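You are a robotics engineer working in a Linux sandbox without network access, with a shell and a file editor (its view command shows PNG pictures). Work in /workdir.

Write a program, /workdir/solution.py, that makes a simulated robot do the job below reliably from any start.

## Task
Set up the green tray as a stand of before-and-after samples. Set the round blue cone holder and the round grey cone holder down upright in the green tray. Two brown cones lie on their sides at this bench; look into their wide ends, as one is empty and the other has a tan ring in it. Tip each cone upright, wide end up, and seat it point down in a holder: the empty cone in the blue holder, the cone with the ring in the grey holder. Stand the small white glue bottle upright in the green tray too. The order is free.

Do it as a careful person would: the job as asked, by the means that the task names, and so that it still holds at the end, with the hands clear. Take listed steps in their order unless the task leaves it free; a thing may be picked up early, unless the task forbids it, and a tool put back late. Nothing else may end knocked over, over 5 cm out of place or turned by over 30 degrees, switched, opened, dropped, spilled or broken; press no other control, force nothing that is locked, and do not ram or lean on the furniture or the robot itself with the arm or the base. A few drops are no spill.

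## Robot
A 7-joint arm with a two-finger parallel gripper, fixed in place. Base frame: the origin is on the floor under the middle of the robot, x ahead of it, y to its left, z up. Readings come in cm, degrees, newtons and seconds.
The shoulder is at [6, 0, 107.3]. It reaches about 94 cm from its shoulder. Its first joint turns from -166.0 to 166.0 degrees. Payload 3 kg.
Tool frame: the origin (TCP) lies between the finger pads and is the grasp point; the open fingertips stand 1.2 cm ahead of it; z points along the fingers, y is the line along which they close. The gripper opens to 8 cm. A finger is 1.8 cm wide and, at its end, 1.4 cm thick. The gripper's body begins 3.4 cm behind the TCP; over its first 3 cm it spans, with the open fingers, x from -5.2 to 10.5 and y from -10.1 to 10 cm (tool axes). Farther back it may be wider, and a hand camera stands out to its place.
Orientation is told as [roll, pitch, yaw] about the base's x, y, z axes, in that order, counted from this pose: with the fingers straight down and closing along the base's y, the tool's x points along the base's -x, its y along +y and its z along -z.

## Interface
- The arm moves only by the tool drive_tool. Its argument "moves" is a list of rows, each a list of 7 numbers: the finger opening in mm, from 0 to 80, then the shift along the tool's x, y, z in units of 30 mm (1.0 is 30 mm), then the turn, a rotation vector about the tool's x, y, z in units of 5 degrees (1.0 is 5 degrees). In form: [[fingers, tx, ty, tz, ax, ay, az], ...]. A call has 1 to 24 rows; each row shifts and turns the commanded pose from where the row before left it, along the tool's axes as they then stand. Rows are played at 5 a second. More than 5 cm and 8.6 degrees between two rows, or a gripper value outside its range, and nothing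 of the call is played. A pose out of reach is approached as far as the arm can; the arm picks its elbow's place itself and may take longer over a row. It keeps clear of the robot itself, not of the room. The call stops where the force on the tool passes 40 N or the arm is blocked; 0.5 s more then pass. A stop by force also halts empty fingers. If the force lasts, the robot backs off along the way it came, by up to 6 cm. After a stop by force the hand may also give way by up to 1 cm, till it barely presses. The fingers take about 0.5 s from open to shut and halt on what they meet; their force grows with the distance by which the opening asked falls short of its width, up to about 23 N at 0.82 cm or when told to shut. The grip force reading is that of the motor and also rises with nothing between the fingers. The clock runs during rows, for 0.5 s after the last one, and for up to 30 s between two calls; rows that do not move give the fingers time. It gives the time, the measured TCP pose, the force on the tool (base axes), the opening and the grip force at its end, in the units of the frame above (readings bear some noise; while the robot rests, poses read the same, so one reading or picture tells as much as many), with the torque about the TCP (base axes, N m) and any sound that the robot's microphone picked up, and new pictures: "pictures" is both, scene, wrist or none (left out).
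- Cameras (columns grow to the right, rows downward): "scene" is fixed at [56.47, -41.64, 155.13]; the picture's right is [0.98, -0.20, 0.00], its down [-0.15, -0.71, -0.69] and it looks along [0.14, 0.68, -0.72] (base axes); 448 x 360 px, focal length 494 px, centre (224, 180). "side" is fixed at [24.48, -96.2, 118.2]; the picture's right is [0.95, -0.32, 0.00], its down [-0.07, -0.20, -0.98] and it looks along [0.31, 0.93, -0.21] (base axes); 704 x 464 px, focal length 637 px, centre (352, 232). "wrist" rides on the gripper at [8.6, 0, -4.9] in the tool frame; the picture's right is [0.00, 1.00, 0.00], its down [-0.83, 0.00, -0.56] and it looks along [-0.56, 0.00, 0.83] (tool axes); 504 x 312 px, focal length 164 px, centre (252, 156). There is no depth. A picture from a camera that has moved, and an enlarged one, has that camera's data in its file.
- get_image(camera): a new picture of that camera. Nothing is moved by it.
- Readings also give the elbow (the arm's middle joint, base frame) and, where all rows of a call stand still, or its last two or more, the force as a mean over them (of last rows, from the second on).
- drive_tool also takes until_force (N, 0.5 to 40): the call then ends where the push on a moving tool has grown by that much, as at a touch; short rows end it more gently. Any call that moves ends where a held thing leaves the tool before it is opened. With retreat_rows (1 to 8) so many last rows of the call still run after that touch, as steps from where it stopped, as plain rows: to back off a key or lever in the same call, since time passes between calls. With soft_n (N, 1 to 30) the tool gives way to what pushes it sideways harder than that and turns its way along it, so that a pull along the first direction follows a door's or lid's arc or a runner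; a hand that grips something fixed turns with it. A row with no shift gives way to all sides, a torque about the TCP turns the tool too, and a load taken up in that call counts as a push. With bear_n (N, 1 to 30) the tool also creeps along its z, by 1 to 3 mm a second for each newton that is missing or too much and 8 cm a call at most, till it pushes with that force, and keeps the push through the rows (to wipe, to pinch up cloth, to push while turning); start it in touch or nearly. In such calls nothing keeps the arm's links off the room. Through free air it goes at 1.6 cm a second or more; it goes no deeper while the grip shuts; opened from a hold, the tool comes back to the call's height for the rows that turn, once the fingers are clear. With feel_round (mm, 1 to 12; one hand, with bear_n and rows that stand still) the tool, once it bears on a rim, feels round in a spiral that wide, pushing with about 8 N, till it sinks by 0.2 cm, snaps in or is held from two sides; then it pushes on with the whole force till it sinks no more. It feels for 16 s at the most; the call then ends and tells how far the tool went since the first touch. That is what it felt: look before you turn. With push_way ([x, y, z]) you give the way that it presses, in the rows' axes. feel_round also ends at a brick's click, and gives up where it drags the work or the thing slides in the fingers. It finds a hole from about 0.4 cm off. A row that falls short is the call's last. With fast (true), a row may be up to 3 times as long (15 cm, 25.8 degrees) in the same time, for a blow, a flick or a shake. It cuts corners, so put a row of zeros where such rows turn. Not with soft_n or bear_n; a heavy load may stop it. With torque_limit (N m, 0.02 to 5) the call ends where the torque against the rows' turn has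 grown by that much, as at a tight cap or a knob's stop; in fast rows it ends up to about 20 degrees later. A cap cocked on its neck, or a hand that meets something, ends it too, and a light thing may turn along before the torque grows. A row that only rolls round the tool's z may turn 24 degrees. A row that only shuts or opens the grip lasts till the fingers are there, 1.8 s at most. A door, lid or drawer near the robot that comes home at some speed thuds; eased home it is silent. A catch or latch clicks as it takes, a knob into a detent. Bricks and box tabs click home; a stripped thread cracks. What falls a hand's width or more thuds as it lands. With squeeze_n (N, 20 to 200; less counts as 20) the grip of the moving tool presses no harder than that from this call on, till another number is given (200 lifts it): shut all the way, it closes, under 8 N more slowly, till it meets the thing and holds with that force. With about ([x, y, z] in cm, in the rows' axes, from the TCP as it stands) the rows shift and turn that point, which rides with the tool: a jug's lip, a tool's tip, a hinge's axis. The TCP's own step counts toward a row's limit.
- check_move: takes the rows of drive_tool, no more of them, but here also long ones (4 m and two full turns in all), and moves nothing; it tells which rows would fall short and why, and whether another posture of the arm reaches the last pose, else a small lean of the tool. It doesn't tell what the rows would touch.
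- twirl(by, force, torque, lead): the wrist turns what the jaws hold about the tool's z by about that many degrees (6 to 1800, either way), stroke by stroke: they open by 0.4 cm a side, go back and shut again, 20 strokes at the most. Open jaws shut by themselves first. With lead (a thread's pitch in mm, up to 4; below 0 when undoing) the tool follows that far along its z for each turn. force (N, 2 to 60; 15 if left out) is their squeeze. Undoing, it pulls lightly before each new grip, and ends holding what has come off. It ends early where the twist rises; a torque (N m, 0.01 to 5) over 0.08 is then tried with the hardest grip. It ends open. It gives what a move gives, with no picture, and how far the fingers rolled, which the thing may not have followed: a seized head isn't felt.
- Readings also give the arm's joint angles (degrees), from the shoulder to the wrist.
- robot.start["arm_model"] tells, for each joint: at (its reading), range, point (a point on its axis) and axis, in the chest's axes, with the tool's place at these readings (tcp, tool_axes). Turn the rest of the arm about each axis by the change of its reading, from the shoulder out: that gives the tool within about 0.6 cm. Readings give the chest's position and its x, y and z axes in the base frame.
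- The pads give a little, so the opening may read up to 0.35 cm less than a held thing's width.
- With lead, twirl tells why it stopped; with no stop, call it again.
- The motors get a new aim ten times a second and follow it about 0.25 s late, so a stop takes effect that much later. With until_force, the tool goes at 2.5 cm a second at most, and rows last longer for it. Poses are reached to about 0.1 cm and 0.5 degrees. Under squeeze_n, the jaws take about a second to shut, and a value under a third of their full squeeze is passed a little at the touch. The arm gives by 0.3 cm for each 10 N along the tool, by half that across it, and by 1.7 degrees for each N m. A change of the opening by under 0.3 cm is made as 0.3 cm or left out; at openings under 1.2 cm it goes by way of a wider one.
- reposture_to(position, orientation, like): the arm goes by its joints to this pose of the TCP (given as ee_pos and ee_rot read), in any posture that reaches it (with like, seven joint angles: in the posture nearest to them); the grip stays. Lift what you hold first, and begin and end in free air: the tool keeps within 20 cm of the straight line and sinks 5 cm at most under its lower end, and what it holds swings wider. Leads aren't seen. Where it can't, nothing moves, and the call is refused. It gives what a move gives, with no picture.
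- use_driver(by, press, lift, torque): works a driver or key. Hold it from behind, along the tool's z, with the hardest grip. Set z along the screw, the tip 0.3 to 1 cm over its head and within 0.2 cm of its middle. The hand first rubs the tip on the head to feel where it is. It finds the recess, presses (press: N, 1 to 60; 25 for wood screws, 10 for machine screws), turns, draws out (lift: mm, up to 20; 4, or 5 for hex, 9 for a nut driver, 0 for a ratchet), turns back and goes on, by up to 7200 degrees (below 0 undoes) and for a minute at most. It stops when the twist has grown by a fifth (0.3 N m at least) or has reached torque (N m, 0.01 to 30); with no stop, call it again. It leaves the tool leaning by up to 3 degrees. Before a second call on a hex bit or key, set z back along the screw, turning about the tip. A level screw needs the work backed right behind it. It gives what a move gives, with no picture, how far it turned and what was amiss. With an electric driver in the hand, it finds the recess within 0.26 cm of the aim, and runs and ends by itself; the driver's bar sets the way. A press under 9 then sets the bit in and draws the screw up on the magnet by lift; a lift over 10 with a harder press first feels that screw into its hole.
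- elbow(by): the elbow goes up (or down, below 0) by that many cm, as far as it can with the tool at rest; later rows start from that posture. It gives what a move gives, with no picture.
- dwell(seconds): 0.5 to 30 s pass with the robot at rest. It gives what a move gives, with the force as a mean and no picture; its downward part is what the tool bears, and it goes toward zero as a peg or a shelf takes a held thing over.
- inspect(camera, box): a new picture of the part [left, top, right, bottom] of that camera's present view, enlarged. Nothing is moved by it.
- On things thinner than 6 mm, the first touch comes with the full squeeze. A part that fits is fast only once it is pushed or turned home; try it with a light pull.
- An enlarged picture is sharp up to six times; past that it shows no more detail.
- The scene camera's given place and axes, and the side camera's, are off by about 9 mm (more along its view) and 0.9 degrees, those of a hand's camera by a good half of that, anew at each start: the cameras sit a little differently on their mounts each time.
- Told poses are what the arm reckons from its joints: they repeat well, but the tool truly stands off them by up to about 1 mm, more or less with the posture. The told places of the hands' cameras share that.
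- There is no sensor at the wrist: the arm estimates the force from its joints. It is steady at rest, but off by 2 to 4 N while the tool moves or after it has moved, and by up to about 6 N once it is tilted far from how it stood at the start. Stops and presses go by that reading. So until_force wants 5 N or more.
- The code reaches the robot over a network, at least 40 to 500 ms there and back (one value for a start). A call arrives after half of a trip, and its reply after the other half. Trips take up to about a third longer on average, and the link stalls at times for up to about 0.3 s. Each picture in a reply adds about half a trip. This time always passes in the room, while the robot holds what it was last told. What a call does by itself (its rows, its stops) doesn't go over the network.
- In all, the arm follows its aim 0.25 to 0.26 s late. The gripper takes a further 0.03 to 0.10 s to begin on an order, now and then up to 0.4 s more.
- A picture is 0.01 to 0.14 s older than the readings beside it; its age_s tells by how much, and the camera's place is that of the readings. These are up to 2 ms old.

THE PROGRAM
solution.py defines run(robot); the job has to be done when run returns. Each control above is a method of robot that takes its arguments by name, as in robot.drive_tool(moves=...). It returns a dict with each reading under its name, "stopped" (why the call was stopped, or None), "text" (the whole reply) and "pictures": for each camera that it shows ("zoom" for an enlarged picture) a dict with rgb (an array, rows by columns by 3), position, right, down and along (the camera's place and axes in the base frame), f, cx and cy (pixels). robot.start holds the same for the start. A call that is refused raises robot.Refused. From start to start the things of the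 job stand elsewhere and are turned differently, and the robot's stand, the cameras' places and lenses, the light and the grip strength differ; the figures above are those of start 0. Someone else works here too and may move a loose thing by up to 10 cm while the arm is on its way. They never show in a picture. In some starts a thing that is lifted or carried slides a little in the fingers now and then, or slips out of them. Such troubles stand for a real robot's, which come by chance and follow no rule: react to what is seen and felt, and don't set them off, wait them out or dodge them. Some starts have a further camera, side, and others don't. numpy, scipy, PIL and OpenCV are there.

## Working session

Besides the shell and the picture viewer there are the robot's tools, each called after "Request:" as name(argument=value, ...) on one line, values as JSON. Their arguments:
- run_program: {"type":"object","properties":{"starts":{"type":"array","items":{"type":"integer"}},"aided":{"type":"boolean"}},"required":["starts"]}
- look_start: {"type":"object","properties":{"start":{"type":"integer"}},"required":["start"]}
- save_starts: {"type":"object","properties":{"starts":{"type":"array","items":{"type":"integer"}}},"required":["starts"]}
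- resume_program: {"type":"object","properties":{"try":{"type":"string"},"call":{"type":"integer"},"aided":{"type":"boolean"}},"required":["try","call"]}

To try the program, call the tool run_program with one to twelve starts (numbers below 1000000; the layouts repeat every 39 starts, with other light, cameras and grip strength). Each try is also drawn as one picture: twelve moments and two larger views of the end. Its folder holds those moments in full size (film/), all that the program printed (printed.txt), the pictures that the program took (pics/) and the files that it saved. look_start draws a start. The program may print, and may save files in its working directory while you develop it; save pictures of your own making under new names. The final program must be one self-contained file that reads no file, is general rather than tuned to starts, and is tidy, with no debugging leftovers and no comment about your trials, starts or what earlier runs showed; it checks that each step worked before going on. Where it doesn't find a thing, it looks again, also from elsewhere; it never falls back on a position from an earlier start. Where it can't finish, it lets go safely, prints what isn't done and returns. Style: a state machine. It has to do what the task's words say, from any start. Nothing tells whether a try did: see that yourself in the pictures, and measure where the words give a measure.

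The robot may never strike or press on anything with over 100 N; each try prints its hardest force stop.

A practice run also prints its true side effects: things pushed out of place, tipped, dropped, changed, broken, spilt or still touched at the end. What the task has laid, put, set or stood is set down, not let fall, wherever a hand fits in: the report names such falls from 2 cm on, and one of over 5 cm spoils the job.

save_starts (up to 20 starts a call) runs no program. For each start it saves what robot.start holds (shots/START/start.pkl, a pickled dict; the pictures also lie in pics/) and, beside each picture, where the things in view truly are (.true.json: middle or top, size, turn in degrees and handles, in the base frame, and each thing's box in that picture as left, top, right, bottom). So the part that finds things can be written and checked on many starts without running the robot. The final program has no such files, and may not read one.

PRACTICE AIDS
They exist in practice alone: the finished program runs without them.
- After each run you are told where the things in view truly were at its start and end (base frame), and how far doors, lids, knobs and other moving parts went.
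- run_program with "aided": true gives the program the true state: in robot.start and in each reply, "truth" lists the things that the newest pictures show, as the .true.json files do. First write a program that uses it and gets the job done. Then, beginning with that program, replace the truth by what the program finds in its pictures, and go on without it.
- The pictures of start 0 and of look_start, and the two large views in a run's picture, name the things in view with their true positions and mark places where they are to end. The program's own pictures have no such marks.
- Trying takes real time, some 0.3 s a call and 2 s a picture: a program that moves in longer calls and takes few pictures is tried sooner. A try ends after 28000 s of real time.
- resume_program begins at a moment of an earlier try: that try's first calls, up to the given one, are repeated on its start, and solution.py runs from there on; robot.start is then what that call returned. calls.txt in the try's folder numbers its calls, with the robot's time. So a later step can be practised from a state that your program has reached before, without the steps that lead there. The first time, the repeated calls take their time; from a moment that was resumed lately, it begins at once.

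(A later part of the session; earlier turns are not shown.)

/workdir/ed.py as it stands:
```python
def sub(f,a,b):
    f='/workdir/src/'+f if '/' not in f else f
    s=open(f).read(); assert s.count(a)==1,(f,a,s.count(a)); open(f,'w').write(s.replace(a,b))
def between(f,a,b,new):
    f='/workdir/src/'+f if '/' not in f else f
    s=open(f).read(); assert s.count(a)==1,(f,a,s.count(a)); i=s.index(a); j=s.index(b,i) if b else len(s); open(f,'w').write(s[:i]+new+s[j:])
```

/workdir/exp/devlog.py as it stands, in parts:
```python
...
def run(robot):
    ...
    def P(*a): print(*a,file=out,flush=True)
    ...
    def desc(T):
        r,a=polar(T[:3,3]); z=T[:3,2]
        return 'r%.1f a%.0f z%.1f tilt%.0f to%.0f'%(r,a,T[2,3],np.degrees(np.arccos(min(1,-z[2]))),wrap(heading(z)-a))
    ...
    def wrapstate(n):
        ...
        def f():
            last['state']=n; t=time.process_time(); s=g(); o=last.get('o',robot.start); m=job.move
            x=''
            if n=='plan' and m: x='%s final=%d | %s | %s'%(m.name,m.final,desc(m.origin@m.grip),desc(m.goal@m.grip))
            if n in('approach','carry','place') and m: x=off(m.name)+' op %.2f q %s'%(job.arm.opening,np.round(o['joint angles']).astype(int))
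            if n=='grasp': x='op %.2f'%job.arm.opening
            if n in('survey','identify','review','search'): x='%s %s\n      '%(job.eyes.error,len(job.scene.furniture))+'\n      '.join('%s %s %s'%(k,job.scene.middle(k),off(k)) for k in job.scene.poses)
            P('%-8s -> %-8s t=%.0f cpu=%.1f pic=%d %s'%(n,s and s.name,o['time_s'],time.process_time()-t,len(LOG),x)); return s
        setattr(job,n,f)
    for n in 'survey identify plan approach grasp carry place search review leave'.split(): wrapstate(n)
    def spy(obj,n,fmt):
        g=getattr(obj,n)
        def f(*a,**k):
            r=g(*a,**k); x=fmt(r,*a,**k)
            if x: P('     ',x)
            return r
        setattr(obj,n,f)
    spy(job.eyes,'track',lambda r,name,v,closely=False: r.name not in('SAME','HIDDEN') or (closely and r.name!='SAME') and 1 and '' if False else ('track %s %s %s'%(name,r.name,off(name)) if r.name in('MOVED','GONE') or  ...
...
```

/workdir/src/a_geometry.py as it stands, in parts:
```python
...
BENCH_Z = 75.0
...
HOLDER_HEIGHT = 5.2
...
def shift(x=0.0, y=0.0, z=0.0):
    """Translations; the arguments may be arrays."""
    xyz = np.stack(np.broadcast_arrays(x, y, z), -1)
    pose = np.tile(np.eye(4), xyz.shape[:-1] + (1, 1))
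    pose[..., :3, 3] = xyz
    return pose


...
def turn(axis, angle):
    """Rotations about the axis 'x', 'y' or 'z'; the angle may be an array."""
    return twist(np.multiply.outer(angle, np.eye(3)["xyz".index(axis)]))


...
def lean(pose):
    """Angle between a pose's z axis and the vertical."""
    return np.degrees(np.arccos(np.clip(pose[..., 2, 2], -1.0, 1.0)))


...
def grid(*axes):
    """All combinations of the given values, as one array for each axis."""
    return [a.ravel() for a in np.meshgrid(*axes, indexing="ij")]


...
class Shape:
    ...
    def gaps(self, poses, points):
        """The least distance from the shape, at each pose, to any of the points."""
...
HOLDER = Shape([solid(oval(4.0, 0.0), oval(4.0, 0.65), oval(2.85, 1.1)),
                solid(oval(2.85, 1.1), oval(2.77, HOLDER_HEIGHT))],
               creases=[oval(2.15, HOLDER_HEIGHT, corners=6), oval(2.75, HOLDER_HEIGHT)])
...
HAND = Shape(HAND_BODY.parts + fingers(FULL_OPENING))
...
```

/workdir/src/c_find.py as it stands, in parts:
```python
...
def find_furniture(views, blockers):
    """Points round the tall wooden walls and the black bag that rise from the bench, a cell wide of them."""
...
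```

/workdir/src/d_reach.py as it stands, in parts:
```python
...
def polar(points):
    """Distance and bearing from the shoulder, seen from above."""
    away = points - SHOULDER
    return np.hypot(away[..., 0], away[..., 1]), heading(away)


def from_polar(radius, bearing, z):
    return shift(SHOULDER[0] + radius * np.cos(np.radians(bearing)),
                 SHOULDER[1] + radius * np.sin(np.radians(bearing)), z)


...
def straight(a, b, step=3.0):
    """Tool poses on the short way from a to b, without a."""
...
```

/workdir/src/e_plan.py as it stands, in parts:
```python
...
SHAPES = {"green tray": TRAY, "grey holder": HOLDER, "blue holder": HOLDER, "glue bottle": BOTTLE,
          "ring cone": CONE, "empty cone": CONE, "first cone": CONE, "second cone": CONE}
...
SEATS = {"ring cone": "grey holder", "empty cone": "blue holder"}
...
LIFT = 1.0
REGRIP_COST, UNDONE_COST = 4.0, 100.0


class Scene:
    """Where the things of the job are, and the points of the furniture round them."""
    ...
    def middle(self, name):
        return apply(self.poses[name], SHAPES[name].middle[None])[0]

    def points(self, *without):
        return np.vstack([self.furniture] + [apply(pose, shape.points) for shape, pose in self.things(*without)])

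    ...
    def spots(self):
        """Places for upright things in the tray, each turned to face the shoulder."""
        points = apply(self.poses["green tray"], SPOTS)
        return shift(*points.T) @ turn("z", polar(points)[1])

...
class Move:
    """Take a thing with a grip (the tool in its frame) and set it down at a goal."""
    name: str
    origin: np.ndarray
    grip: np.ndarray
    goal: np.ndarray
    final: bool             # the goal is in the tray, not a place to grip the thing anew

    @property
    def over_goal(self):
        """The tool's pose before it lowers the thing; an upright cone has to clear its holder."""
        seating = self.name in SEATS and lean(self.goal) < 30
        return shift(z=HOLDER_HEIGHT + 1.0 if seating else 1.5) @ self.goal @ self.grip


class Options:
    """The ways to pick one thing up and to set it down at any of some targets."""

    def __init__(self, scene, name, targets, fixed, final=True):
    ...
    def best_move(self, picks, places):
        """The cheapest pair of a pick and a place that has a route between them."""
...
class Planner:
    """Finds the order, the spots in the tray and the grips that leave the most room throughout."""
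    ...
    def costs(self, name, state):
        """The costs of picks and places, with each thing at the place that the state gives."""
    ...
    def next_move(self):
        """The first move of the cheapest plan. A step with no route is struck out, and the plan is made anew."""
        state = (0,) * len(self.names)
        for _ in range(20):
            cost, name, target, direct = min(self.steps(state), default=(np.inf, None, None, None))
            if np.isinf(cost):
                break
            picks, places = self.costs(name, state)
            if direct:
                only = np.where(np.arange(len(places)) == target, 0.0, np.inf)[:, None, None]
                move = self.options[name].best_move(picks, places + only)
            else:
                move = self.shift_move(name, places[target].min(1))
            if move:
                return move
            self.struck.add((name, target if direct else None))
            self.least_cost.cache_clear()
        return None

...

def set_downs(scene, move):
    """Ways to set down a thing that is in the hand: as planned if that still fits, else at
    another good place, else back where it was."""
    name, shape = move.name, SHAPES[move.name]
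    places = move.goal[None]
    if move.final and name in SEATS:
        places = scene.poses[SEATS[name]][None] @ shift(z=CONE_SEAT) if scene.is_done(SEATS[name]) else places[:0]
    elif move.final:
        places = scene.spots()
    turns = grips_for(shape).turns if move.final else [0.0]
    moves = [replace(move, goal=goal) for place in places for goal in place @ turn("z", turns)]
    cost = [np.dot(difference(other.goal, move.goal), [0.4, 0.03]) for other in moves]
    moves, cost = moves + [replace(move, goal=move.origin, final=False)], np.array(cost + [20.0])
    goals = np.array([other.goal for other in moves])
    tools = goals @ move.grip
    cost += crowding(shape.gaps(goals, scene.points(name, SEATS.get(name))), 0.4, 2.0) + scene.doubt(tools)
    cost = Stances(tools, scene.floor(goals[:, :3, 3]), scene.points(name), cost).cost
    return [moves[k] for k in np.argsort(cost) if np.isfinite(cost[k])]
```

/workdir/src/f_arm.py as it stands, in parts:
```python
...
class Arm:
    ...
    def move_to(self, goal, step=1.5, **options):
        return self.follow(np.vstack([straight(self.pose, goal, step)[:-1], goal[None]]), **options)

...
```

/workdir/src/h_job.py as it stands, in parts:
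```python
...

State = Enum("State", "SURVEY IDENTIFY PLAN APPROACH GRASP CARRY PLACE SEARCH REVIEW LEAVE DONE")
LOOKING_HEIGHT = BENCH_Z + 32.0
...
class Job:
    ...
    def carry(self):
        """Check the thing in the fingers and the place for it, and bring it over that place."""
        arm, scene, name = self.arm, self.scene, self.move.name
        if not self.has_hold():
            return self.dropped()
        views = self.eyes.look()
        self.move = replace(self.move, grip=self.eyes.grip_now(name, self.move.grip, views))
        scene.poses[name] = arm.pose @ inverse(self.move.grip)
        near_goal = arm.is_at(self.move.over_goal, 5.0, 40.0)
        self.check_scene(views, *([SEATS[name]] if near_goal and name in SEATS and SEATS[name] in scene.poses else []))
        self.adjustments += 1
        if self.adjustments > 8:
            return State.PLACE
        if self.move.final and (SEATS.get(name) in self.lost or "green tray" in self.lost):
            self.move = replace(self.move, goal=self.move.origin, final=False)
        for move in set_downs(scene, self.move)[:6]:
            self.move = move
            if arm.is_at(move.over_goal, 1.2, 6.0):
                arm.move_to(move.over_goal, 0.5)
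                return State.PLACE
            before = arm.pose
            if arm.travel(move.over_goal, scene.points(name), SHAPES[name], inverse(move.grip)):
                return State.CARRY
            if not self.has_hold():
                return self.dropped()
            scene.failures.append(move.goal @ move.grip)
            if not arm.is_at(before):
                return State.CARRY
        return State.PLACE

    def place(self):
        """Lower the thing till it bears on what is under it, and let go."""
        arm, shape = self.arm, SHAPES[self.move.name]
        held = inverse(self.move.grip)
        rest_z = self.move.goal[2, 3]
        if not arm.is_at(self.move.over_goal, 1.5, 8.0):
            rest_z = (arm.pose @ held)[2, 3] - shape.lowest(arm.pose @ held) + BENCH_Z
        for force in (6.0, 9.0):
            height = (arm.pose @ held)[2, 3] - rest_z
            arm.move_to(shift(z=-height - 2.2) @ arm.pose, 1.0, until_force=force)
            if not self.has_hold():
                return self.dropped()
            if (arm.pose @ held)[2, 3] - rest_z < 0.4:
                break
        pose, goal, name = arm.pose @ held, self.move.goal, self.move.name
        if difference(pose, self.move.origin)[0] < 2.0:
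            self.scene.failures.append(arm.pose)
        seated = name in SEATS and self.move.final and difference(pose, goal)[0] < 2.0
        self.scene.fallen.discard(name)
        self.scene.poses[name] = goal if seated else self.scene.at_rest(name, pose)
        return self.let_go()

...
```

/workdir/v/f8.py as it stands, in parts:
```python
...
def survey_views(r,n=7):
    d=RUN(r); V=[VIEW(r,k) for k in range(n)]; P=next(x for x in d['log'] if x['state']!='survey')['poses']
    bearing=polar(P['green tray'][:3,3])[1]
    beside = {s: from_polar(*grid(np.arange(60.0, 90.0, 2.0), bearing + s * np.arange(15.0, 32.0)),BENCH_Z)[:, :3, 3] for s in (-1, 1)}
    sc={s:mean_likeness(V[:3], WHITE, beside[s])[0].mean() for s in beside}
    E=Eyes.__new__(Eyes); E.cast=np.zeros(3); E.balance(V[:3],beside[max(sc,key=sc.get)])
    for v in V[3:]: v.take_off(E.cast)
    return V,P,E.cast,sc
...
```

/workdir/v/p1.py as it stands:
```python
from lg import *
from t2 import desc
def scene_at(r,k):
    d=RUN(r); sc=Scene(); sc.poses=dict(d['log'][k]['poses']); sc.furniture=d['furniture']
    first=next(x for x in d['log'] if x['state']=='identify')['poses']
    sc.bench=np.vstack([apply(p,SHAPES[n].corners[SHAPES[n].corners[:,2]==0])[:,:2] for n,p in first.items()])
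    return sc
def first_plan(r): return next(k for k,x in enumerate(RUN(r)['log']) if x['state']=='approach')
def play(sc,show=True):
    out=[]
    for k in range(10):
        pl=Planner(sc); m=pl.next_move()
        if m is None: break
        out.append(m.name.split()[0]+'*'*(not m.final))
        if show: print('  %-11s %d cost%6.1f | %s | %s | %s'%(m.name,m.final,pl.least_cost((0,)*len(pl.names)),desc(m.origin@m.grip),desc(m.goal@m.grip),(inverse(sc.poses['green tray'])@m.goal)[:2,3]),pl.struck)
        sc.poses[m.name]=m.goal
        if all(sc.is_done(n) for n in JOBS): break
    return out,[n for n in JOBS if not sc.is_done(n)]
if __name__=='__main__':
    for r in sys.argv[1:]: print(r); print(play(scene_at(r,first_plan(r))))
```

```bash
cd /workdir; export OMP_NUM_THREADS=1 OPENBLAS_NUM_THREADS=1; cp -r src /tmp/src_022; python - <<'E'
from ed import *
sub('e_plan.py','''REGRIP_COST, UNDONE_COST = 4.0, 100.0
''','''REGRIP_COST, UNDONE_COST = 4.0, 100.0
EASY_REACH = 86.0                       # from the shoulder, seen from above
HOOK_DEPTH = 1.8                        # of a cone's point in the holder that it tows
''')
sub('e_plan.py','''    final: bool             # the goal is in the tray, not a place to grip the thing anew
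''','''    final: bool             # the goal is in the tray, not a place to grip the thing anew
    pull: np.ndarray = None     # for a cone that is to hook its holder at the goal and tow it this way
''')
sub('e_plan.py','''        state = (0,) * len(self.names)
        for _ in range(20):''','''        state = (0,) * len(self.names)
        for cone, holder in SEATS.items():
            if cone in self.open and holder in self.open and np.isinf(self.options[holder].picks.cost.min()):
                move = self.tow_move(cone, holder, self.costs(cone, state)[0])
                if move:
                    return move
        for _ in range(20):''')
sub('e_plan.py','''

def set_downs(scene, move):''','''
    def tow_move(self, cone, holder, picks):
        """Hook a holder that is out of reach with the point of its cone, to draw it nearer."""
        pose = self.scene.poses[holder]
        radius, bearing = polar(pose[:3, 3])
        if radius < EASY_REACH + 2.0 or lean(pose) > 10.0:
            return None
        slant, spin = grid([0.0, 7.0, 14.0, 21.0, 28.0], [-20.0, 0.0, 20.0])
        hooks = (from_polar(radius, bearing, BENCH_Z + HOLDER_HEIGHT - HOOK_DEPTH)
                 @ turn("z", bearing) @ turn("y", -slant) @ turn("z", spin))
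        options = Options(self.scene, cone, hooks, self.scene.points(cone), final=False)
        move = options.best_move(picks, options.places.cost + (slant[:, None, None] / 10.0) ** 2)
        for aside in (0.0, 2.0, -2.0, 4.0, -4.0) if move else ():
            way = straight(np.eye(4), from_polar(EASY_REACH, bearing + aside, pose[2, 3]) @ shift(*-pose[:3, 3]))
            if (HOLDER.gaps(way @ pose, self.scene.points(holder)).min() > 1.0
                    and HAND.gaps(way @ move.goal @ move.grip, self.scene.points(cone, holder)).min() > 1.0):
                return replace(move, pull=way[-1])
        return None


def set_downs(scene, move):''')
sub('e_plan.py','''        places = scene.spots()
''','''        places = scene.spots()
    elif move.pull is not None:
        places = shift(*(scene.poses[SEATS[name]] - move.goal)[:2, 3]) @ places
''')
sub('e_plan.py','''[replace(move, goal=move.origin, final=False)]''','''[move.back()]''')
sub('e_plan.py','''        return shift(z=HOLDER_HEIGHT + 1.0 if seating else 1.5) @ self.goal @ self.grip
''','''        return shift(z=HOLDER_HEIGHT + 1.0 if seating else 1.5) @ self.goal @ self.grip

    def back(self):
        """The move that puts the thing back where it was."""
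        return Move(self.name, self.origin, self.grip, self.origin, False)
''')
sub('h_job.py','''        if self.move.final and (SEATS.get(name) in self.lost or "green tray" in self.lost):
            self.move = replace(self.move, goal=self.move.origin, final=False)
''','''        needs_target = self.move.final or self.move.pull is not None
        if needs_target and (SEATS.get(name) in self.lost or "green tray" in self.lost):
            self.move = self.move.back()
''')
sub('h_job.py','''                arm.move_to(move.over_goal, 0.5)
                return State.PLACE
''','''                arm.move_to(move.over_goal, 0.5)
                return State.PLACE if move.pull is None else State.TOW
''')
sub('h_job.py','''    def place(self):''','''    def tow(self):
        """Dip the cone's point into its holder, draw that nearer, and take the cone back."""
        arm, move, holder = self.arm, self.move, SEATS[self.move.name]
        hooked = move.goal @ move.grip
        if not arm.move_to(hooked, 1.0, until_force=8.0):
            arm.move_to(move.pull @ hooked, 0.5, until_force=14.0)
        self.scene.poses[holder] = shift(*(arm.pose - hooked)[:2, 3]) @ self.scene.poses[holder]
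        self.lost[holder] = self.scene.middle(holder)
        arm.move_to(shift(z=HOOK_DEPTH + 3.0) @ arm.pose, 0.5)
        self.move, self.adjustments = move.back(), 0
        return State.CARRY

    def place(self):''')
sub('h_job.py','CARRY PLACE SEARCH','CARRY TOW PLACE SEARCH')
sub('/workdir/exp/devlog.py','carry place search review','carry tow place search review')
sub('/workdir/exp/devlog.py',"if n=='grasp':","if n=='tow': x='%s op %.2f'%(desc(job.arm.pose),job.arm.opening)\n            if n=='grasp':")
E
bash mk.sh; cat dev.py | head; cd v; cat > p6.py <<'E'
from p1 import *
from f8 import survey_views
r=sys.argv[1]; V,P,_,_=survey_views(r); F=find_furniture(V,[(SHAPES[a],p) for a,p in P.items()])
for rad in (91.5,92,92.5,93,94,95,96,97,98,99,100):
    sc=scene_at(r,first_plan(r)); sc.furniture=F; p=sc.poses['blue holder']; a=polar(p[:3,3])[1]
    sc.poses['blue holder']=shift(*(from_polar(rad,a,75)-p)[:3,3])@p
    pl=Planner(sc); pk=pl.options['blue holder'].picks.cost.min(); m=pl.next_move()
    print(rad,'pick %.1f'%pk,m.name,m.pull is not None and ('slant %.0f'%lean(m.goal),desc(m.origin@m.grip),desc(m.goal@m.grip),m.pull[:2,3]))
E
python p6.py 022:210 > o1.txt & python p6.py 022:224 > o2.txt; wait; cat o1.txt o2.txt
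```

```text
import glob, pickle, sys
for f in sorted(glob.glob('/workdir/src/[a-z]_*.py')):
    exec(compile(open(f).read(),f,'exec'))
from tools import montage, L
def mount_of(start):
    m=start['arm_model']; T=shift(*start['ee_pos']); T[:3,:3]=Rotation.from_matrix(np.array(m['tool_axes']).T).as_matrix()
    return inverse(T)@View(start['pictures']['wrist']).told
def true_poses(T):
    out={}
    for t in T:
91.5 pick inf empty cone ('slant 7', 'r66.4 tilt 34 to  76 st 0.4 q7    4', 'r89.0 tilt 55 to   0 st 0.0 q7   -2', array([-5.45, -0.77]))
92 pick inf empty cone ('slant 7', 'r66.4 tilt 34 to  76 st 0.4 q7    4', 'r89.5 tilt 55 to   0 st 0.0 q7   -2', array([-5.94, -0.84]))
92.5 pick inf empty cone ('slant 7', 'r66.4 tilt 39 to  87 st 0.4 q7    4', 'r90.1 tilt 47 to -18 st 0.5 q7   50', array([-6.44, -0.91]))
93 pick inf empty cone ('slant 7', 'r66.4 tilt 34 to  76 st 0.4 q7    4', 'r90.5 tilt 55 to   0 st 0.0 q7   -2', array([-6.93, -0.98]))
94 pick inf empty cone ('slant 7', 'r66.4 tilt 34 to  76 st 0.4 q7    4', 'r91.5 tilt 55 to   0 st 0.5 q7   -2', array([-7.92, -1.13]))
95 pick inf empty cone ('slant 14', 'r66.4 tilt 39 to  87 st 0.4 q7    4', 'r91.4 tilt 54 to   0 st 0.4 q7   -2', array([-8.91, -1.27]))
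96 pick inf empty cone ('slant 21', 'r66.4 tilt 45 to  96 st 0.4 q7    4', 'r91.3 tilt 53 to   0 st 0.4 q7   -2', array([-9.9 , -1.41]))
97 pick inf empty cone ('slant 28', 'r66.4 tilt 45 to  96 st 0.4 q7    4', 'r91.2 tilt 60 to   0 st 0.6 q7   -2', array([-10.89,  -1.55]))
98 pick inf grey holder False
99 pick inf grey holder False
100 pick inf grey holder False
91.5 pick inf empty cone ('slant 0', 'r72.2 tilt 34 to  70 st 0.5 q7   10', 'r90.2 tilt 48 to   0 st 0.0 q7   -2', array([-1.75, -5.21]))
92 pick inf empty cone ('slant 0', 'r72.2 tilt 34 to  70 st 0.5 q7   10', 'r90.7 tilt 48 to   0 st 0.1 q7   -2', array([-1.91, -5.69]))
92.5 pick inf empty cone ('slant 0', 'r72.1 tilt 31 to  59 st 0.4 q7   15', 'r91.2 tilt 55 to   0 st 0.2 q7   -2', array([-2.07, -6.16]))
93 pick inf empty cone ('slant 7', 'r72.2 tilt 34 to  70 st 0.5 q7   10', 'r90.5 tilt 55 to   0 st 0.0 q7   -2', array([-2.22, -6.64]))
94 pick inf empty cone ('slant 7', 'r72.2 tilt 34 to  70 st 0.5 q7   10', 'r91.5 tilt 55 to   0 st 0.5 q7   -2', array([-2.54, -7.59]))
95 pick inf empty cone ('slant 14', 'r72.2 tilt 39 to  81 st 0.5 q7   10', 'r91.4 tilt 54 to   0 st 0.4 q7   -2', array([-2.86, -8.53]))
96 pick inf empty cone ('slant 21', 'r72.2 tilt 45 to  90 st 0.5 q7   15', 'r91.3 tilt 53 to   0 st 0.4 q7   -2', array([-3.18, -9.48]))
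97 pick inf grey holder False
98 pick inf grey holder False
99 pick inf grey holder False
100 pick inf grey holder False
```

```bash
cd /workdir && ls && wc -l src/*.py && cat src/a_geometry.py src/b_vision.py
```

```text
data.py
dev.py
ed.py
exp
mk.sh
mkr.sh
pics
runs
shots
solution.py
src
start0
tools.py
v
  250 src/a_geometry.py
  263 src/b_vision.py
  118 src/c_find.py
  201 src/d_reach.py
  348 src/e_plan.py
   87 src/f_arm.py
  116 src/g_eyes.py
  344 src/h_job.py
 1727 total
"""Set up the green tray as a stand of before-and-after samples.

The hand camera finds the tray, the holders, the cones and the glue bottle by fitting
their known shapes to its pictures. A planner then picks, for one thing at a time, a grip
and a place that the arm can reach without touching anything else. A state machine
carries each step out, checks it by touch and by sight, and plans anew from what it sees.

Lengths are in cm, angles in degrees, and poses are 4 x 4 matrices in the base frame.
"""
import itertools
from collections import Counter
from dataclasses import dataclass, replace
from enum import Enum
from functools import cache, cached_property, reduce

import cv2
import numpy as np
from scipy import ndimage
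from scipy.optimize import least_squares
from scipy.spatial import ConvexHull, KDTree
from scipy.spatial.transform import Rotation

BENCH_Z = 75.0
TRAY_FLOOR = 0.4                        # thickness of the tray's floor
TRAY_INNER = np.array([11.3, 13.8])     # half sides of the tray's floor
TRAY_OUTER = np.array([13.0, 15.5])     # half sides of the tray's rim
TRAY_HEIGHT = 5.0
HOLDER_HEIGHT = 5.2
BAG_HEIGHT = 16.0
CONE_LENGTH = 9.9
CONE_SLOPE = 19.0                       # between a cone's axis and its flats
CONE_SEAT = 0.45                        # height of a seated cone's point over the holder's foot
PAD_MIDDLE = 0.28                       # the pads' middle lies this far ahead of the TCP
FULL_OPENING = 8.0
HOVER = 11.0                            # the hand comes in and leaves this far along its fingers
HORIZON = 3.0                           # clearances beyond this count as ample
UP = np.array([0.0, 0.0, 1.0])


# ---------------------------------------------------------------- poses

def shift(x=0.0, y=0.0, z=0.0):
    """Translations; the arguments may be arrays."""
    xyz = np.stack(np.broadcast_arrays(x, y, z), -1)
    pose = np.tile(np.eye(4), xyz.shape[:-1] + (1, 1))
    pose[..., :3, 3] = xyz
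    return pose


def twist(rotvec):
    """Rotations by vectors in degrees."""
    rotvec = np.asarray(rotvec, float)
    pose = shift(np.zeros(rotvec.shape[:-1]))
    matrix = Rotation.from_rotvec(rotvec.reshape(-1, 3), degrees=True).as_matrix()
    pose[..., :3, :3] = matrix.reshape(rotvec.shape[:-1] + (3, 3))
    return pose


def turn(axis, angle):
    """Rotations about the axis 'x', 'y' or 'z'; the angle may be an array."""
    return twist(np.multiply.outer(angle, np.eye(3)["xyz".index(axis)]))


def inverse(pose):
    return np.linalg.inv(pose)


def apply(pose, points):
    """Points (P, 3) moved by one pose or by a stack of poses."""
    return points @ np.swapaxes(pose[..., :3, :3], -1, -2) + pose[..., None, :3, 3]


def unit(vectors):
    return vectors / np.maximum(np.linalg.norm(vectors, axis=-1, keepdims=True), 1e-9)


def dot(a, b):
    return np.sum(a * b, -1)


def heading(vector):
    return np.degrees(np.arctan2(vector[..., 1], vector[..., 0]))


def wrap(angle, middle=0.0):
    return (angle - middle + 180.0) % 360.0 - 180.0 + middle


def lean(pose):
    """Angle between a pose's z axis and the vertical."""
    return np.degrees(np.arccos(np.clip(pose[..., 2, 2], -1.0, 1.0)))


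def difference(a, b):
    """Distance and angle between two poses."""
    angle = np.degrees(Rotation.from_matrix(a[:3, :3].T @ b[:3, :3]).magnitude())
    return np.linalg.norm(a[:3, 3] - b[:3, 3]), angle


def grid(*axes):
    """All combinations of the given values, as one array for each axis."""
    return [a.ravel() for a in np.meshgrid(*axes, indexing="ij")]


FINGERS_DOWN = turn("y", 180.0)


# ---------------------------------------------------------------- shapes

def oval(half_x, z, half_y=None, corners=24):
    angle = np.linspace(0.0, 2 * np.pi, corners, endpoint=False)
    return np.column_stack([half_x * np.cos(angle), (half_y or half_x) * np.sin(angle),
                            np.full(corners, z)])


def box(xs, ys, zs):
    return np.column_stack(grid(xs, ys, zs)).astype(float)


def rounded_rectangle(half, radius, z):
    points = oval(radius, z) @ turn("z", 7.5)[:3, :3]
    points[:, :2] += np.sign(points[:, :2]) * (half - radius)
    return points


def surface_points(triangles, spacing):
    """Points spread over triangles, about one for each cell of the given spacing."""
    points = []
    for a, b, c in triangles:
        count = int(2 * max(np.linalg.norm(b - a), np.linalg.norm(c - a)) / spacing) + 2
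        u, v = grid(*[np.linspace(0.0, 1.0, count)] * 2)
        points.append((a + np.outer(u, b - a) + np.outer(v, c - a))[u + v < 1.001])
    points = np.vstack([np.vstack(triangles)] + points)
    return points[np.unique((points / spacing).round(), axis=0, return_index=True)[1]]


class Shape:
    """A union of convex parts, each given by its corners.

    The parts give the outline in a picture. Creases are level loops that show as edges from
    above. Solids, where given, stand in for the parts when clearances are worked out.
    """
    CELL = 0.25

    def __init__(self, parts, creases=(), solids=None):
        self.parts, self.creases = parts, creases
        self.solids = solids or parts
        self.corners = np.vstack(parts)
        self.middle = (self.corners.min(0) + self.corners.max(0)) / 2
        self.radius = np.linalg.norm(self.corners - self.middle, axis=1).max()
        self.origin = self.corners.min(0) - HORIZON

    @cached_property
    def points(self):
        return surface_points([t for s in self.solids for t in s[ConvexHull(s).simplices]], 0.8)

    @cached_property
    def planes(self):
        return [np.unique(ConvexHull(s).equations.round(4), axis=0).astype(np.float32) for s in self.solids]

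    @cached_property
    def field(self):
        """The distance from the shape on a grid round it, erring low near edges."""
        x, y, z = np.ix_(*[np.arange(low, high + HORIZON + self.CELL, self.CELL, dtype=np.float32)
                           for low, high in zip(self.origin, self.corners.max(0))])
        field = np.float32(HORIZON)
        for planes in self.planes:
            heights = (a * x + b * y + (c * z + d) for a, b, c, d in planes)
            field = np.minimum(field, reduce(np.maximum, heights))
        return field

    def gaps(self, poses, points):
        """The least distance from the shape, at each pose, to any of the points."""
        to_cells = (shift(*(0.5 - self.origin / self.CELL))
                    @ np.diag([1 / self.CELL] * 3 + [1.0]) @ inverse(poses)).astype(np.float32)
        points = np.column_stack([points, np.ones(len(points))]).astype(np.float32).T
        last = np.array(self.field.shape, np.float32)[:, None] - 1
        gaps = np.full(len(poses), HORIZON)
        for first in range(0, len(poses) if points.size else 0, 64):
            cells = np.clip(to_cells[first:first + 64, :3] @ points, 0, last).astype(np.int32)
            gaps[first:first + 64] = self.field[cells[:, 0], cells[:, 1], cells[:, 2]].min(1)
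        return gaps

    def hides(self, pose, eye, points, margin=0.2):
        """Whether the shape stands between an eye and each point."""
        local = apply(inverse(pose), np.vstack([eye, points]))
        hidden = np.zeros(len(points), bool)
        for planes in self.planes:
            slope = (local[1:] - local[0]) @ planes[:, :3].T + 1e-9
            crossing = (margin - planes[:, :3] @ local[0] - planes[:, 3]) / slope
            enters = np.where(slope < 0, crossing, 0.0).max(1, initial=0.0)
            hidden |= enters < np.where(slope > 0, crossing, 1.0).min(1, initial=1.0)
        return hidden

    def lowest(self, poses):
        return apply(poses, self.corners)[..., 2].min(-1)


def solid(*corner_sets):
    return np.vstack(corner_sets)


def tray_walls():
    walls = []
    for (along, across), side in itertools.product([(0, 1), (1, 0)], (-1, 1)):
        low = box([side * TRAY_INNER[across]], [-TRAY_INNER[along], TRAY_INNER[along]], [TRAY_FLOOR])
        high = box(side * (TRAY_OUTER[across] - np.array([0.0, 0.9])),
                   [-TRAY_OUTER[along], TRAY_OUTER[along]], [TRAY_HEIGHT])
        walls.append(solid(low, high)[:, [across, along, 2]])
    return walls


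TRAY = Shape([solid(rounded_rectangle(TRAY_INNER + 0.4, 1.6, 0.0),
                    rounded_rectangle(TRAY_OUTER, 2.0, TRAY_HEIGHT - 0.3),
                    rounded_rectangle(TRAY_OUTER, 2.0, TRAY_HEIGHT))], solids=tray_walls())
HOLDER = Shape([solid(oval(4.0, 0.0), oval(4.0, 0.65), oval(2.85, 1.1)),
                solid(oval(2.85, 1.1), oval(2.77, HOLDER_HEIGHT))],
               creases=[oval(2.15, HOLDER_HEIGHT, corners=6), oval(2.75, HOLDER_HEIGHT)])
CONE = Shape([solid(oval(0.17, 0.0, corners=6), oval(4.05, CONE_LENGTH, corners=6))])
BOTTLE = Shape([solid(oval(1.55, 0.0, 1.0), oval(1.7, 0.2, 1.15), oval(1.7, 4.4, 1.15),
                      oval(1.45, 5.4, 1.0), oval(0.65, 6.25, 0.6)),
                solid(oval(0.77, 6.3), oval(0.77, 7.2), oval(0.38, 7.5)),
                solid(oval(0.38, 7.5, corners=12), oval(0.12, 10.8, corners=12))])


def fingertip(opening, side):
    ys = side * (opening / 2 + np.array([0.0, 1.4]))
    return solid(box([-0.9, 0.9], ys, [-0.65, 0.9]), box([-0.6, 0.6], ys, [1.2]))


def finger_shank(opening, side):
    return solid(box([-0.9, 0.9], side * (opening / 2 + np.array([0.6, 1.5])), [-0.65]),
                 box([-1.05, 1.05], side * (opening / 2 + np.array([0.9, 2.65])), [-2.3, -3.4]))


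def fingers(opening):
    return [part(opening, side) for part in (fingertip, finger_shank) for side in (-1, 1)]


HAND_BODY = Shape([
    solid(box([-1.9, 1.9], [-9.7, 9.7], [-3.4]), box([-2.3, 2.3], [-10.3, 10.3], [-4.6]),
          box([-3.1, 3.1], [-10.1, 10.1], [-10.8])),                                      # palm
    box([-5.3, -2.0], [-1.7, 1.7], [-4.2, -8.2]),                                         # counterweight
    box([7.4, 11.2], [-1.4, 1.4], [-4.6, -8.2]),                                          # camera
    solid(box([2.5], [-0.6, 0.6], [-8.6, -9.9]), box([8.5], [-0.6, 0.6], [-6.4, -7.7])),  # its rod
    solid(oval(4.6, -10.5, corners=12), oval(4.6, -15.5, corners=12),
          box([-2.8, 2.8], [-9.3], [-10.5, -15.5])),                                      # last link
    solid(oval(4.6, -15.5, corners=12), oval(4.6, -29.0, corners=12))])                   # last joint
HAND = Shape(HAND_BODY.parts + fingers(FULL_OPENING))
HAND_ON_ITS_WAY_IN = Shape([solid(part, part - HOVER * UP) for part in HAND.parts])


# ---------------------------------------------------------------- pictures

# A colour has one or more shades: log brightness, log red over green and log blue over green,
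# and then the spreads of these.
GREEN = ((3.8, -0.5, -0.41, 0.9, 0.19, 0.17),)
BLUE = ((3.9, -0.2, 0.27, 0.6, 0.17, 0.14),         # on the bench
        (3.5, -0.46, 0.32, 0.55, 0.17, 0.15))       # and in the tray's shade
GREY = ((4.05, 0.0, -0.11, 0.5, 0.12, 0.12), (3.55, -0.14, -0.11, 0.45, 0.14, 0.13))
WHITE = ((4.9, 0.08, -0.13, 0.55, 0.14, 0.13), (4.55, -0.06, -0.09, 0.45, 0.13, 0.12))
WOOD = ((4.1, 0.42, -0.57, 0.7, 0.12, 0.11),)
BLACK = ((2.7, -0.03, -0.05, 0.65, 0.2, 0.22),)
BROWN = ((3.5, 0.34, -0.2, 0.6, 0.19, 0.2),         # a cone's outside,
         (2.5, 0.45, -0.24, 0.6, 0.27, 0.22),       # its inside
         (3.9, 0.25, -0.36, 0.45, 0.12, 0.1))       # and the ring
BARE_BENCH = np.array([4.87, 0.145, -0.11])     # in the light that these colours hold for
BORDER_COLOURS = {TRAY: GREEN, CONE: BROWN}     # these tell a thing's outline from its inner edges
TINT_GAIN = 2.5                                 # edges in tint are far less noisy than in brightness


@cache
def hand_in_view(opening):
    return Shape(HAND_BODY.parts[:1] + fingers(opening))


class View:
    """A picture and its camera. A hand camera's picture also knows where the hand is."""

    def __init__(self, picture, mount=None, opening=FULL_OPENING):
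        self.rgb = picture["rgb"]
        self.size = np.array(self.rgb.shape[1::-1])
        self.f = picture["f"]
        self.centre = np.array([picture["cx"], picture["cy"]]) - 0.5
        self.told = shift(*picture["position"])
        axes = np.column_stack([picture[name] for name in ("right", "down", "along")])
        self.told[:3, :3] = Rotation.from_matrix(axes).as_matrix()
        self.camera = self.told
        self.tool = None if mount is None else self.told @ inverse(mount)
        self.blockers = [] if mount is None else [(hand_in_view(round(opening, 1)), self.tool)]
        smooth = cv2.GaussianBlur(np.sqrt(self.rgb.astype(np.float32) + 8.0), (0, 0), 0.8)
        grey = smooth.mean(-1, keepdims=True)
        self.contrast = grey + TINT_GAIN * (smooth - grey)
        self.grain = 0.03 + np.median(np.linalg.norm(np.diff(self.contrast, axis=1), axis=-1))
        red, green, blue = np.moveaxis(np.log(np.maximum(smooth ** 2 - 6.0, 1.0)), -1, 0)
        self.colours = np.dstack([(red + green + blue) / 3, red - green, blue - green])
        self.colour_map, self.edge_map = cache(self.colour_map), cache(self.edge_map)

    def project(self, points):
        """Pixels of points; those behind the camera land far outside the picture."""
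        local = (points - self.camera[:3, 3]) @ self.camera[:3, :3]
        return self.centre + self.f * local[..., :2] / np.maximum(local[..., 2:], 0.5)

    def scale(self, points):
        """Pixels for each cm at points."""
        return self.f / np.maximum((points - self.camera[:3, 3]) @ self.camera[:3, 2], 0.5)

    def frames(self, pixels):
        return np.all((pixels > 2) & (pixels < self.size - 3), -1)

    def cells(self, pixels):
        """Rows and columns of the nearest pixels."""
        column, row = np.moveaxis(np.clip(pixels + 0.5, 0, self.size - 1).astype(int), -1, 0)
        return row, column

    def shows(self, points, blockers=()):
        """Whether points are in the picture and not behind the hand or the blockers."""
        shown = self.frames(self.project(points))
        for shape, pose in [*self.blockers, *blockers]:
            shown[shown] = ~shape.hides(pose, self.camera[:3, 3], points[shown])
        return shown

    def colours_at(self, points, blockers=()):
        """The colours of those points that show."""
        return self.colours[self.cells(self.project(points[self.shows(points, blockers)]))]

    def take_off(self, cast):
        self.colours = self.colours - np.float32(cast)
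        self.colour_map.cache_clear()

    def colour_map(self, colour):
        """How near each pixel comes to a colour, from 0 to 1."""
        offs = [(self.colours - shade[:3]) / shade[3:] for shade in np.float32(colour)]
        return np.exp(-np.min([dot(off, off) for off in offs], 0) ** 2 / 16)

    def likeness(self, colour, points):
        return self.colour_map(colour)[self.cells(self.project(points))]

    def edge_map(self, slack):
        """How clear an edge lies within some pixels, for each of eight directions across it."""
        gx = cv2.Sobel(self.contrast, -1, 1, 0, scale=0.125)
        gy = cv2.Sobel(self.contrast, -1, 0, 1, scale=0.125)
        strength = np.sqrt(dot(gx, gx) + dot(gy, gy)) + 1e-6
        clarity = strength ** 2 / (strength ** 2 + (2.5 * self.grain) ** 2)
        maps = []
        for angle in np.arange(8) * np.pi / 8:
            across = np.linalg.norm(gx * np.cos(angle) + gy * np.sin(angle), axis=-1) / strength
            maps.append(cv2.dilate((clarity * across ** 8).astype(np.float32), np.ones((2 * slack + 1,) * 2)))
        return np.array(maps)


def mean_likeness(views, colour, points, blockers=None):
    """The likeness over the views that show each point, and the number of those views."""
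    shown = np.array([view.frames(view.project(points)) if blockers is None else view.shows(points, blockers)
                      for view in views])
    likeness = np.array([view.likeness(colour, points) for view in views])
    return (likeness * shown).sum(0) / np.maximum(shown.sum(0), 1), shown.sum(0)


# ---------------------------------------------------------------- fitting shapes to pictures

QUARTER_TURN = np.array([[0.0, -1.0], [1.0, 0.0]])


def loop_samples(corners, pixels, spacing):
    """Evenly spaced points along a closed loop, with their outward normals in the picture."""
    sides = np.roll(pixels, -1, 0) - pixels
    ends = np.concatenate([[0.0], np.cumsum(np.linalg.norm(sides, axis=1))])
    count = int(np.clip(ends[-1] / spacing, 6, 240))
    where = np.interp((np.arange(count) + 0.5) * ends[-1] / count, ends, np.arange(len(ends)))
    side = np.minimum(where.astype(int), len(sides) - 1)
    points = corners[side] + (where - side)[:, None] * (np.roll(corners, -1, 0) - corners)[side]
    return points, unit(sides[side] @ QUARTER_TURN)


def outline(view, shape, pose, spacing=4.0):
    """Points of a shape (in its own frame) that show as edges, and their normals in the picture."""
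    hulls = []
    for part in shape.parts:
        pixels = view.project(apply(pose, part)).astype(np.float32)
        order = cv2.convexHull(pixels, returnPoints=False).ravel()
        hulls.append((part[order], pixels[order]))
    found = []
    for corners, pixels in hulls:
        points, normals = loop_samples(corners, pixels, spacing)
        outer = np.ones(len(points), bool)
        beside = view.project(apply(pose, points)) + normals
        for _, other in hulls:
            if other is not pixels:
                outward = (np.roll(other, -1, 0) - other) @ QUARTER_TURN
                outer &= np.any(beside @ outward.T > dot(other, outward), axis=1)
        found.append((points[outer], normals[outer]))
    for loop in shape.creases:
        if unit(view.camera[:3, 3] - apply(pose, loop).mean(0)) @ pose[:3, 2] > 0.25:
            found.append(loop_samples(loop, view.project(apply(pose, loop)), spacing))
    return tuple(np.vstack(column) for column in zip(*found))


class Edges:
    """The outline of a shape in a picture, and the sharpest edge within a span across it."""

    def __init__(self, view, shape, pose, span, blockers=()):
        points, normals = outline(view, shape, pose)
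        shown = view.shows(apply(pose, points), blockers)
        self.view, self.points, self.normals, self.share = view, points[shown], normals[shown], shown.mean()
        self.pixels = view.project(apply(pose, self.points))
        self.clear = np.zeros(len(self.points), bool)
        if shown.any():
            self.scale = view.scale(apply(pose, self.points).mean(0))
            self.snap(int(np.clip(span * self.scale, 3, 24)), BORDER_COLOURS.get(shape))

    def snap(self, half, colour):
        steps = np.arange(-half - 2, half + 3)
        across = self.pixels[:, None] + steps[:, None] * self.normals[:, None]
        tangents = (self.normals @ QUARTER_TURN)[:, None]
        profile = sum(cv2.remap(self.view.contrast, (across + k * tangents).astype(np.float32), None,
                                cv2.INTER_LINEAR) for k in (-1.5, 0.0, 1.5)) / 3
        slope = np.linalg.norm(profile[:, 2:] - profile[:, :-2], axis=-1) / 2
        left, middle, right = slope[:, :-2], slope[:, 1:-1], slope[:, 2:]
        peak = (middle >= left) & (middle >= right) & self.view.frames(across[:, 2:-2])
        merit = peak * np.sqrt(middle) * np.exp(-0.8 * (steps[2:-2] / half) ** 2)
        if colour:
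            likeness = self.view.colour_map(colour)[self.view.cells(across)]
            merit *= 0.2 + np.maximum(likeness[:, :-4] - likeness[:, 4:], 0.0)
        best = np.arange(len(merit)), merit.argmax(1)
        left, middle, right = left[best], middle[best], right[best]
        fraction = np.clip(0.5 * (right - left) / np.maximum(2 * middle - left - right, 1e-6), -0.5, 0.5)
        self.pixels = self.pixels + (steps[2:-2][best[1]] + fraction)[:, None] * self.normals
        self.clear = peak[best] & (middle > 1.5 * self.view.grain)

    def misses(self, pose):
        """How many pixels the outline at a pose lies off the clear edges."""
        return dot(self.view.project(apply(pose, self.points)) - self.pixels, self.normals)[self.clear]

    def hits(self, pose):
        return np.sum(np.abs(self.misses(pose)) < max(1.0, 0.1 * self.scale)) if self.clear.any() else 0


def small_motion(values):
    """The pose for a shift (3 values) and a rotation vector (3 values)."""
    return shift(*values[:3]) @ twist(values[3:])


# How freely a fitted thing may shift and turn, along and about the axes of its pivot.
ON_BENCH = np.array([3.0, 3.0, 0.0, 0.0, 0.0, 30.0])
IN_FINGERS = {CONE: np.array([1.0, 0.1, 1.0, 2.0, 15.0, 2.0]),
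              HOLDER: np.array([1.0, 0.1, 1.0, 0.0, 0.0, 0.0]),
              BOTTLE: np.array([1.0, 0.1, 1.0, 0.0, 2.0, 0.0])}
IN_PLACE = np.array([0.15, 0.15, 0.0, 0.0, 0.0, 2.0])
IN_SEAT = np.array([0.3, 0.3, 0.1, 1.0, 1.0, 15.0])
ASKEW = np.array([1.5, 1.5, 1.0, 12.0, 12.0, 20.0])
CAMERA_PLAY = np.array([0.5, 0.5, 1.0, 0.6, 0.6, 0.6])


def best_values(misses, values, tolerance):
    """Values near zero that make the misses small. Misses well over the tolerance count little."""
    def residuals(values):
        off = misses(values) / tolerance
        return np.concatenate([tolerance * np.sign(off) * np.sqrt(np.log1p(off ** 2)), 2.0 * values])

    return least_squares(residuals, values, max_nfev=8).x


@dataclass
class Fit:
    pose: np.ndarray
    support: float          # share of the shown outline that lies on an edge
    share: float            # how much of the outline the best picture shows


def refine(shape, pose, views, blockers=(), freedom=ON_BENCH, pivot=None, spans=(0.8, 0.5, 0.25)):
    """Move a shape, as far as its freedom about the pivot allows, till it fits the pictures."""
    if pivot is None:
        pivot = shift(*apply(pose, shape.middle[None])[0])
    start, axes = inverse(pivot) @ pose, np.diag(freedom)[freedom > 0]
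    amounts = np.zeros(len(axes))

    def moved(values):
        return pivot @ small_motion(values @ axes) @ start

    def misses(values):
        there = moved(values)
        return np.concatenate([e.misses(there) for e in edges])

    for span in spans:
        edges = [Edges(view, shape, moved(amounts), span, blockers) for view in views]
        amounts = best_values(misses, amounts, max(0.7, 3 * span))
    pose = moved(amounts)
    support = sum(e.hits(pose) for e in edges) / max(sum(len(e.points) for e in edges), 1)
    return Fit(pose, support, max(e.share for e in edges))


def calibrate(views, things, error, spans):
    """Fit the hand camera's offset on its mount and the things' places to several pictures at once."""
    values = np.concatenate([error / CAMERA_PLAY, np.zeros(3 * len(things))])

    def placed(values):
        offset = small_motion(values[:6] * CAMERA_PLAY)
        for view in views:
            view.camera = view.told @ offset
        return [(shape, shift(x, y) @ shift(*pose[:3, 3]) @ turn("z", 10 * spin) @ shift(*-pose[:3, 3]) @ pose)
                for (shape, pose), (x, y, spin) in zip(things, values[6:].reshape(-1, 3))]

    def misses(values):
        now = placed(values)
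        return np.concatenate([e.misses(now[k][1]) for k, e in edges])

    for span in spans:
        now = placed(values)
        edges = [(k, Edges(view, *thing, span, now[:k] + now[k + 1:]))
                 for k, thing in enumerate(now) for view in views]
        values = best_values(misses, values, max(0.6, 2 * span))
    return values[:6] * CAMERA_PLAY, [pose for _, pose in placed(values)]
```

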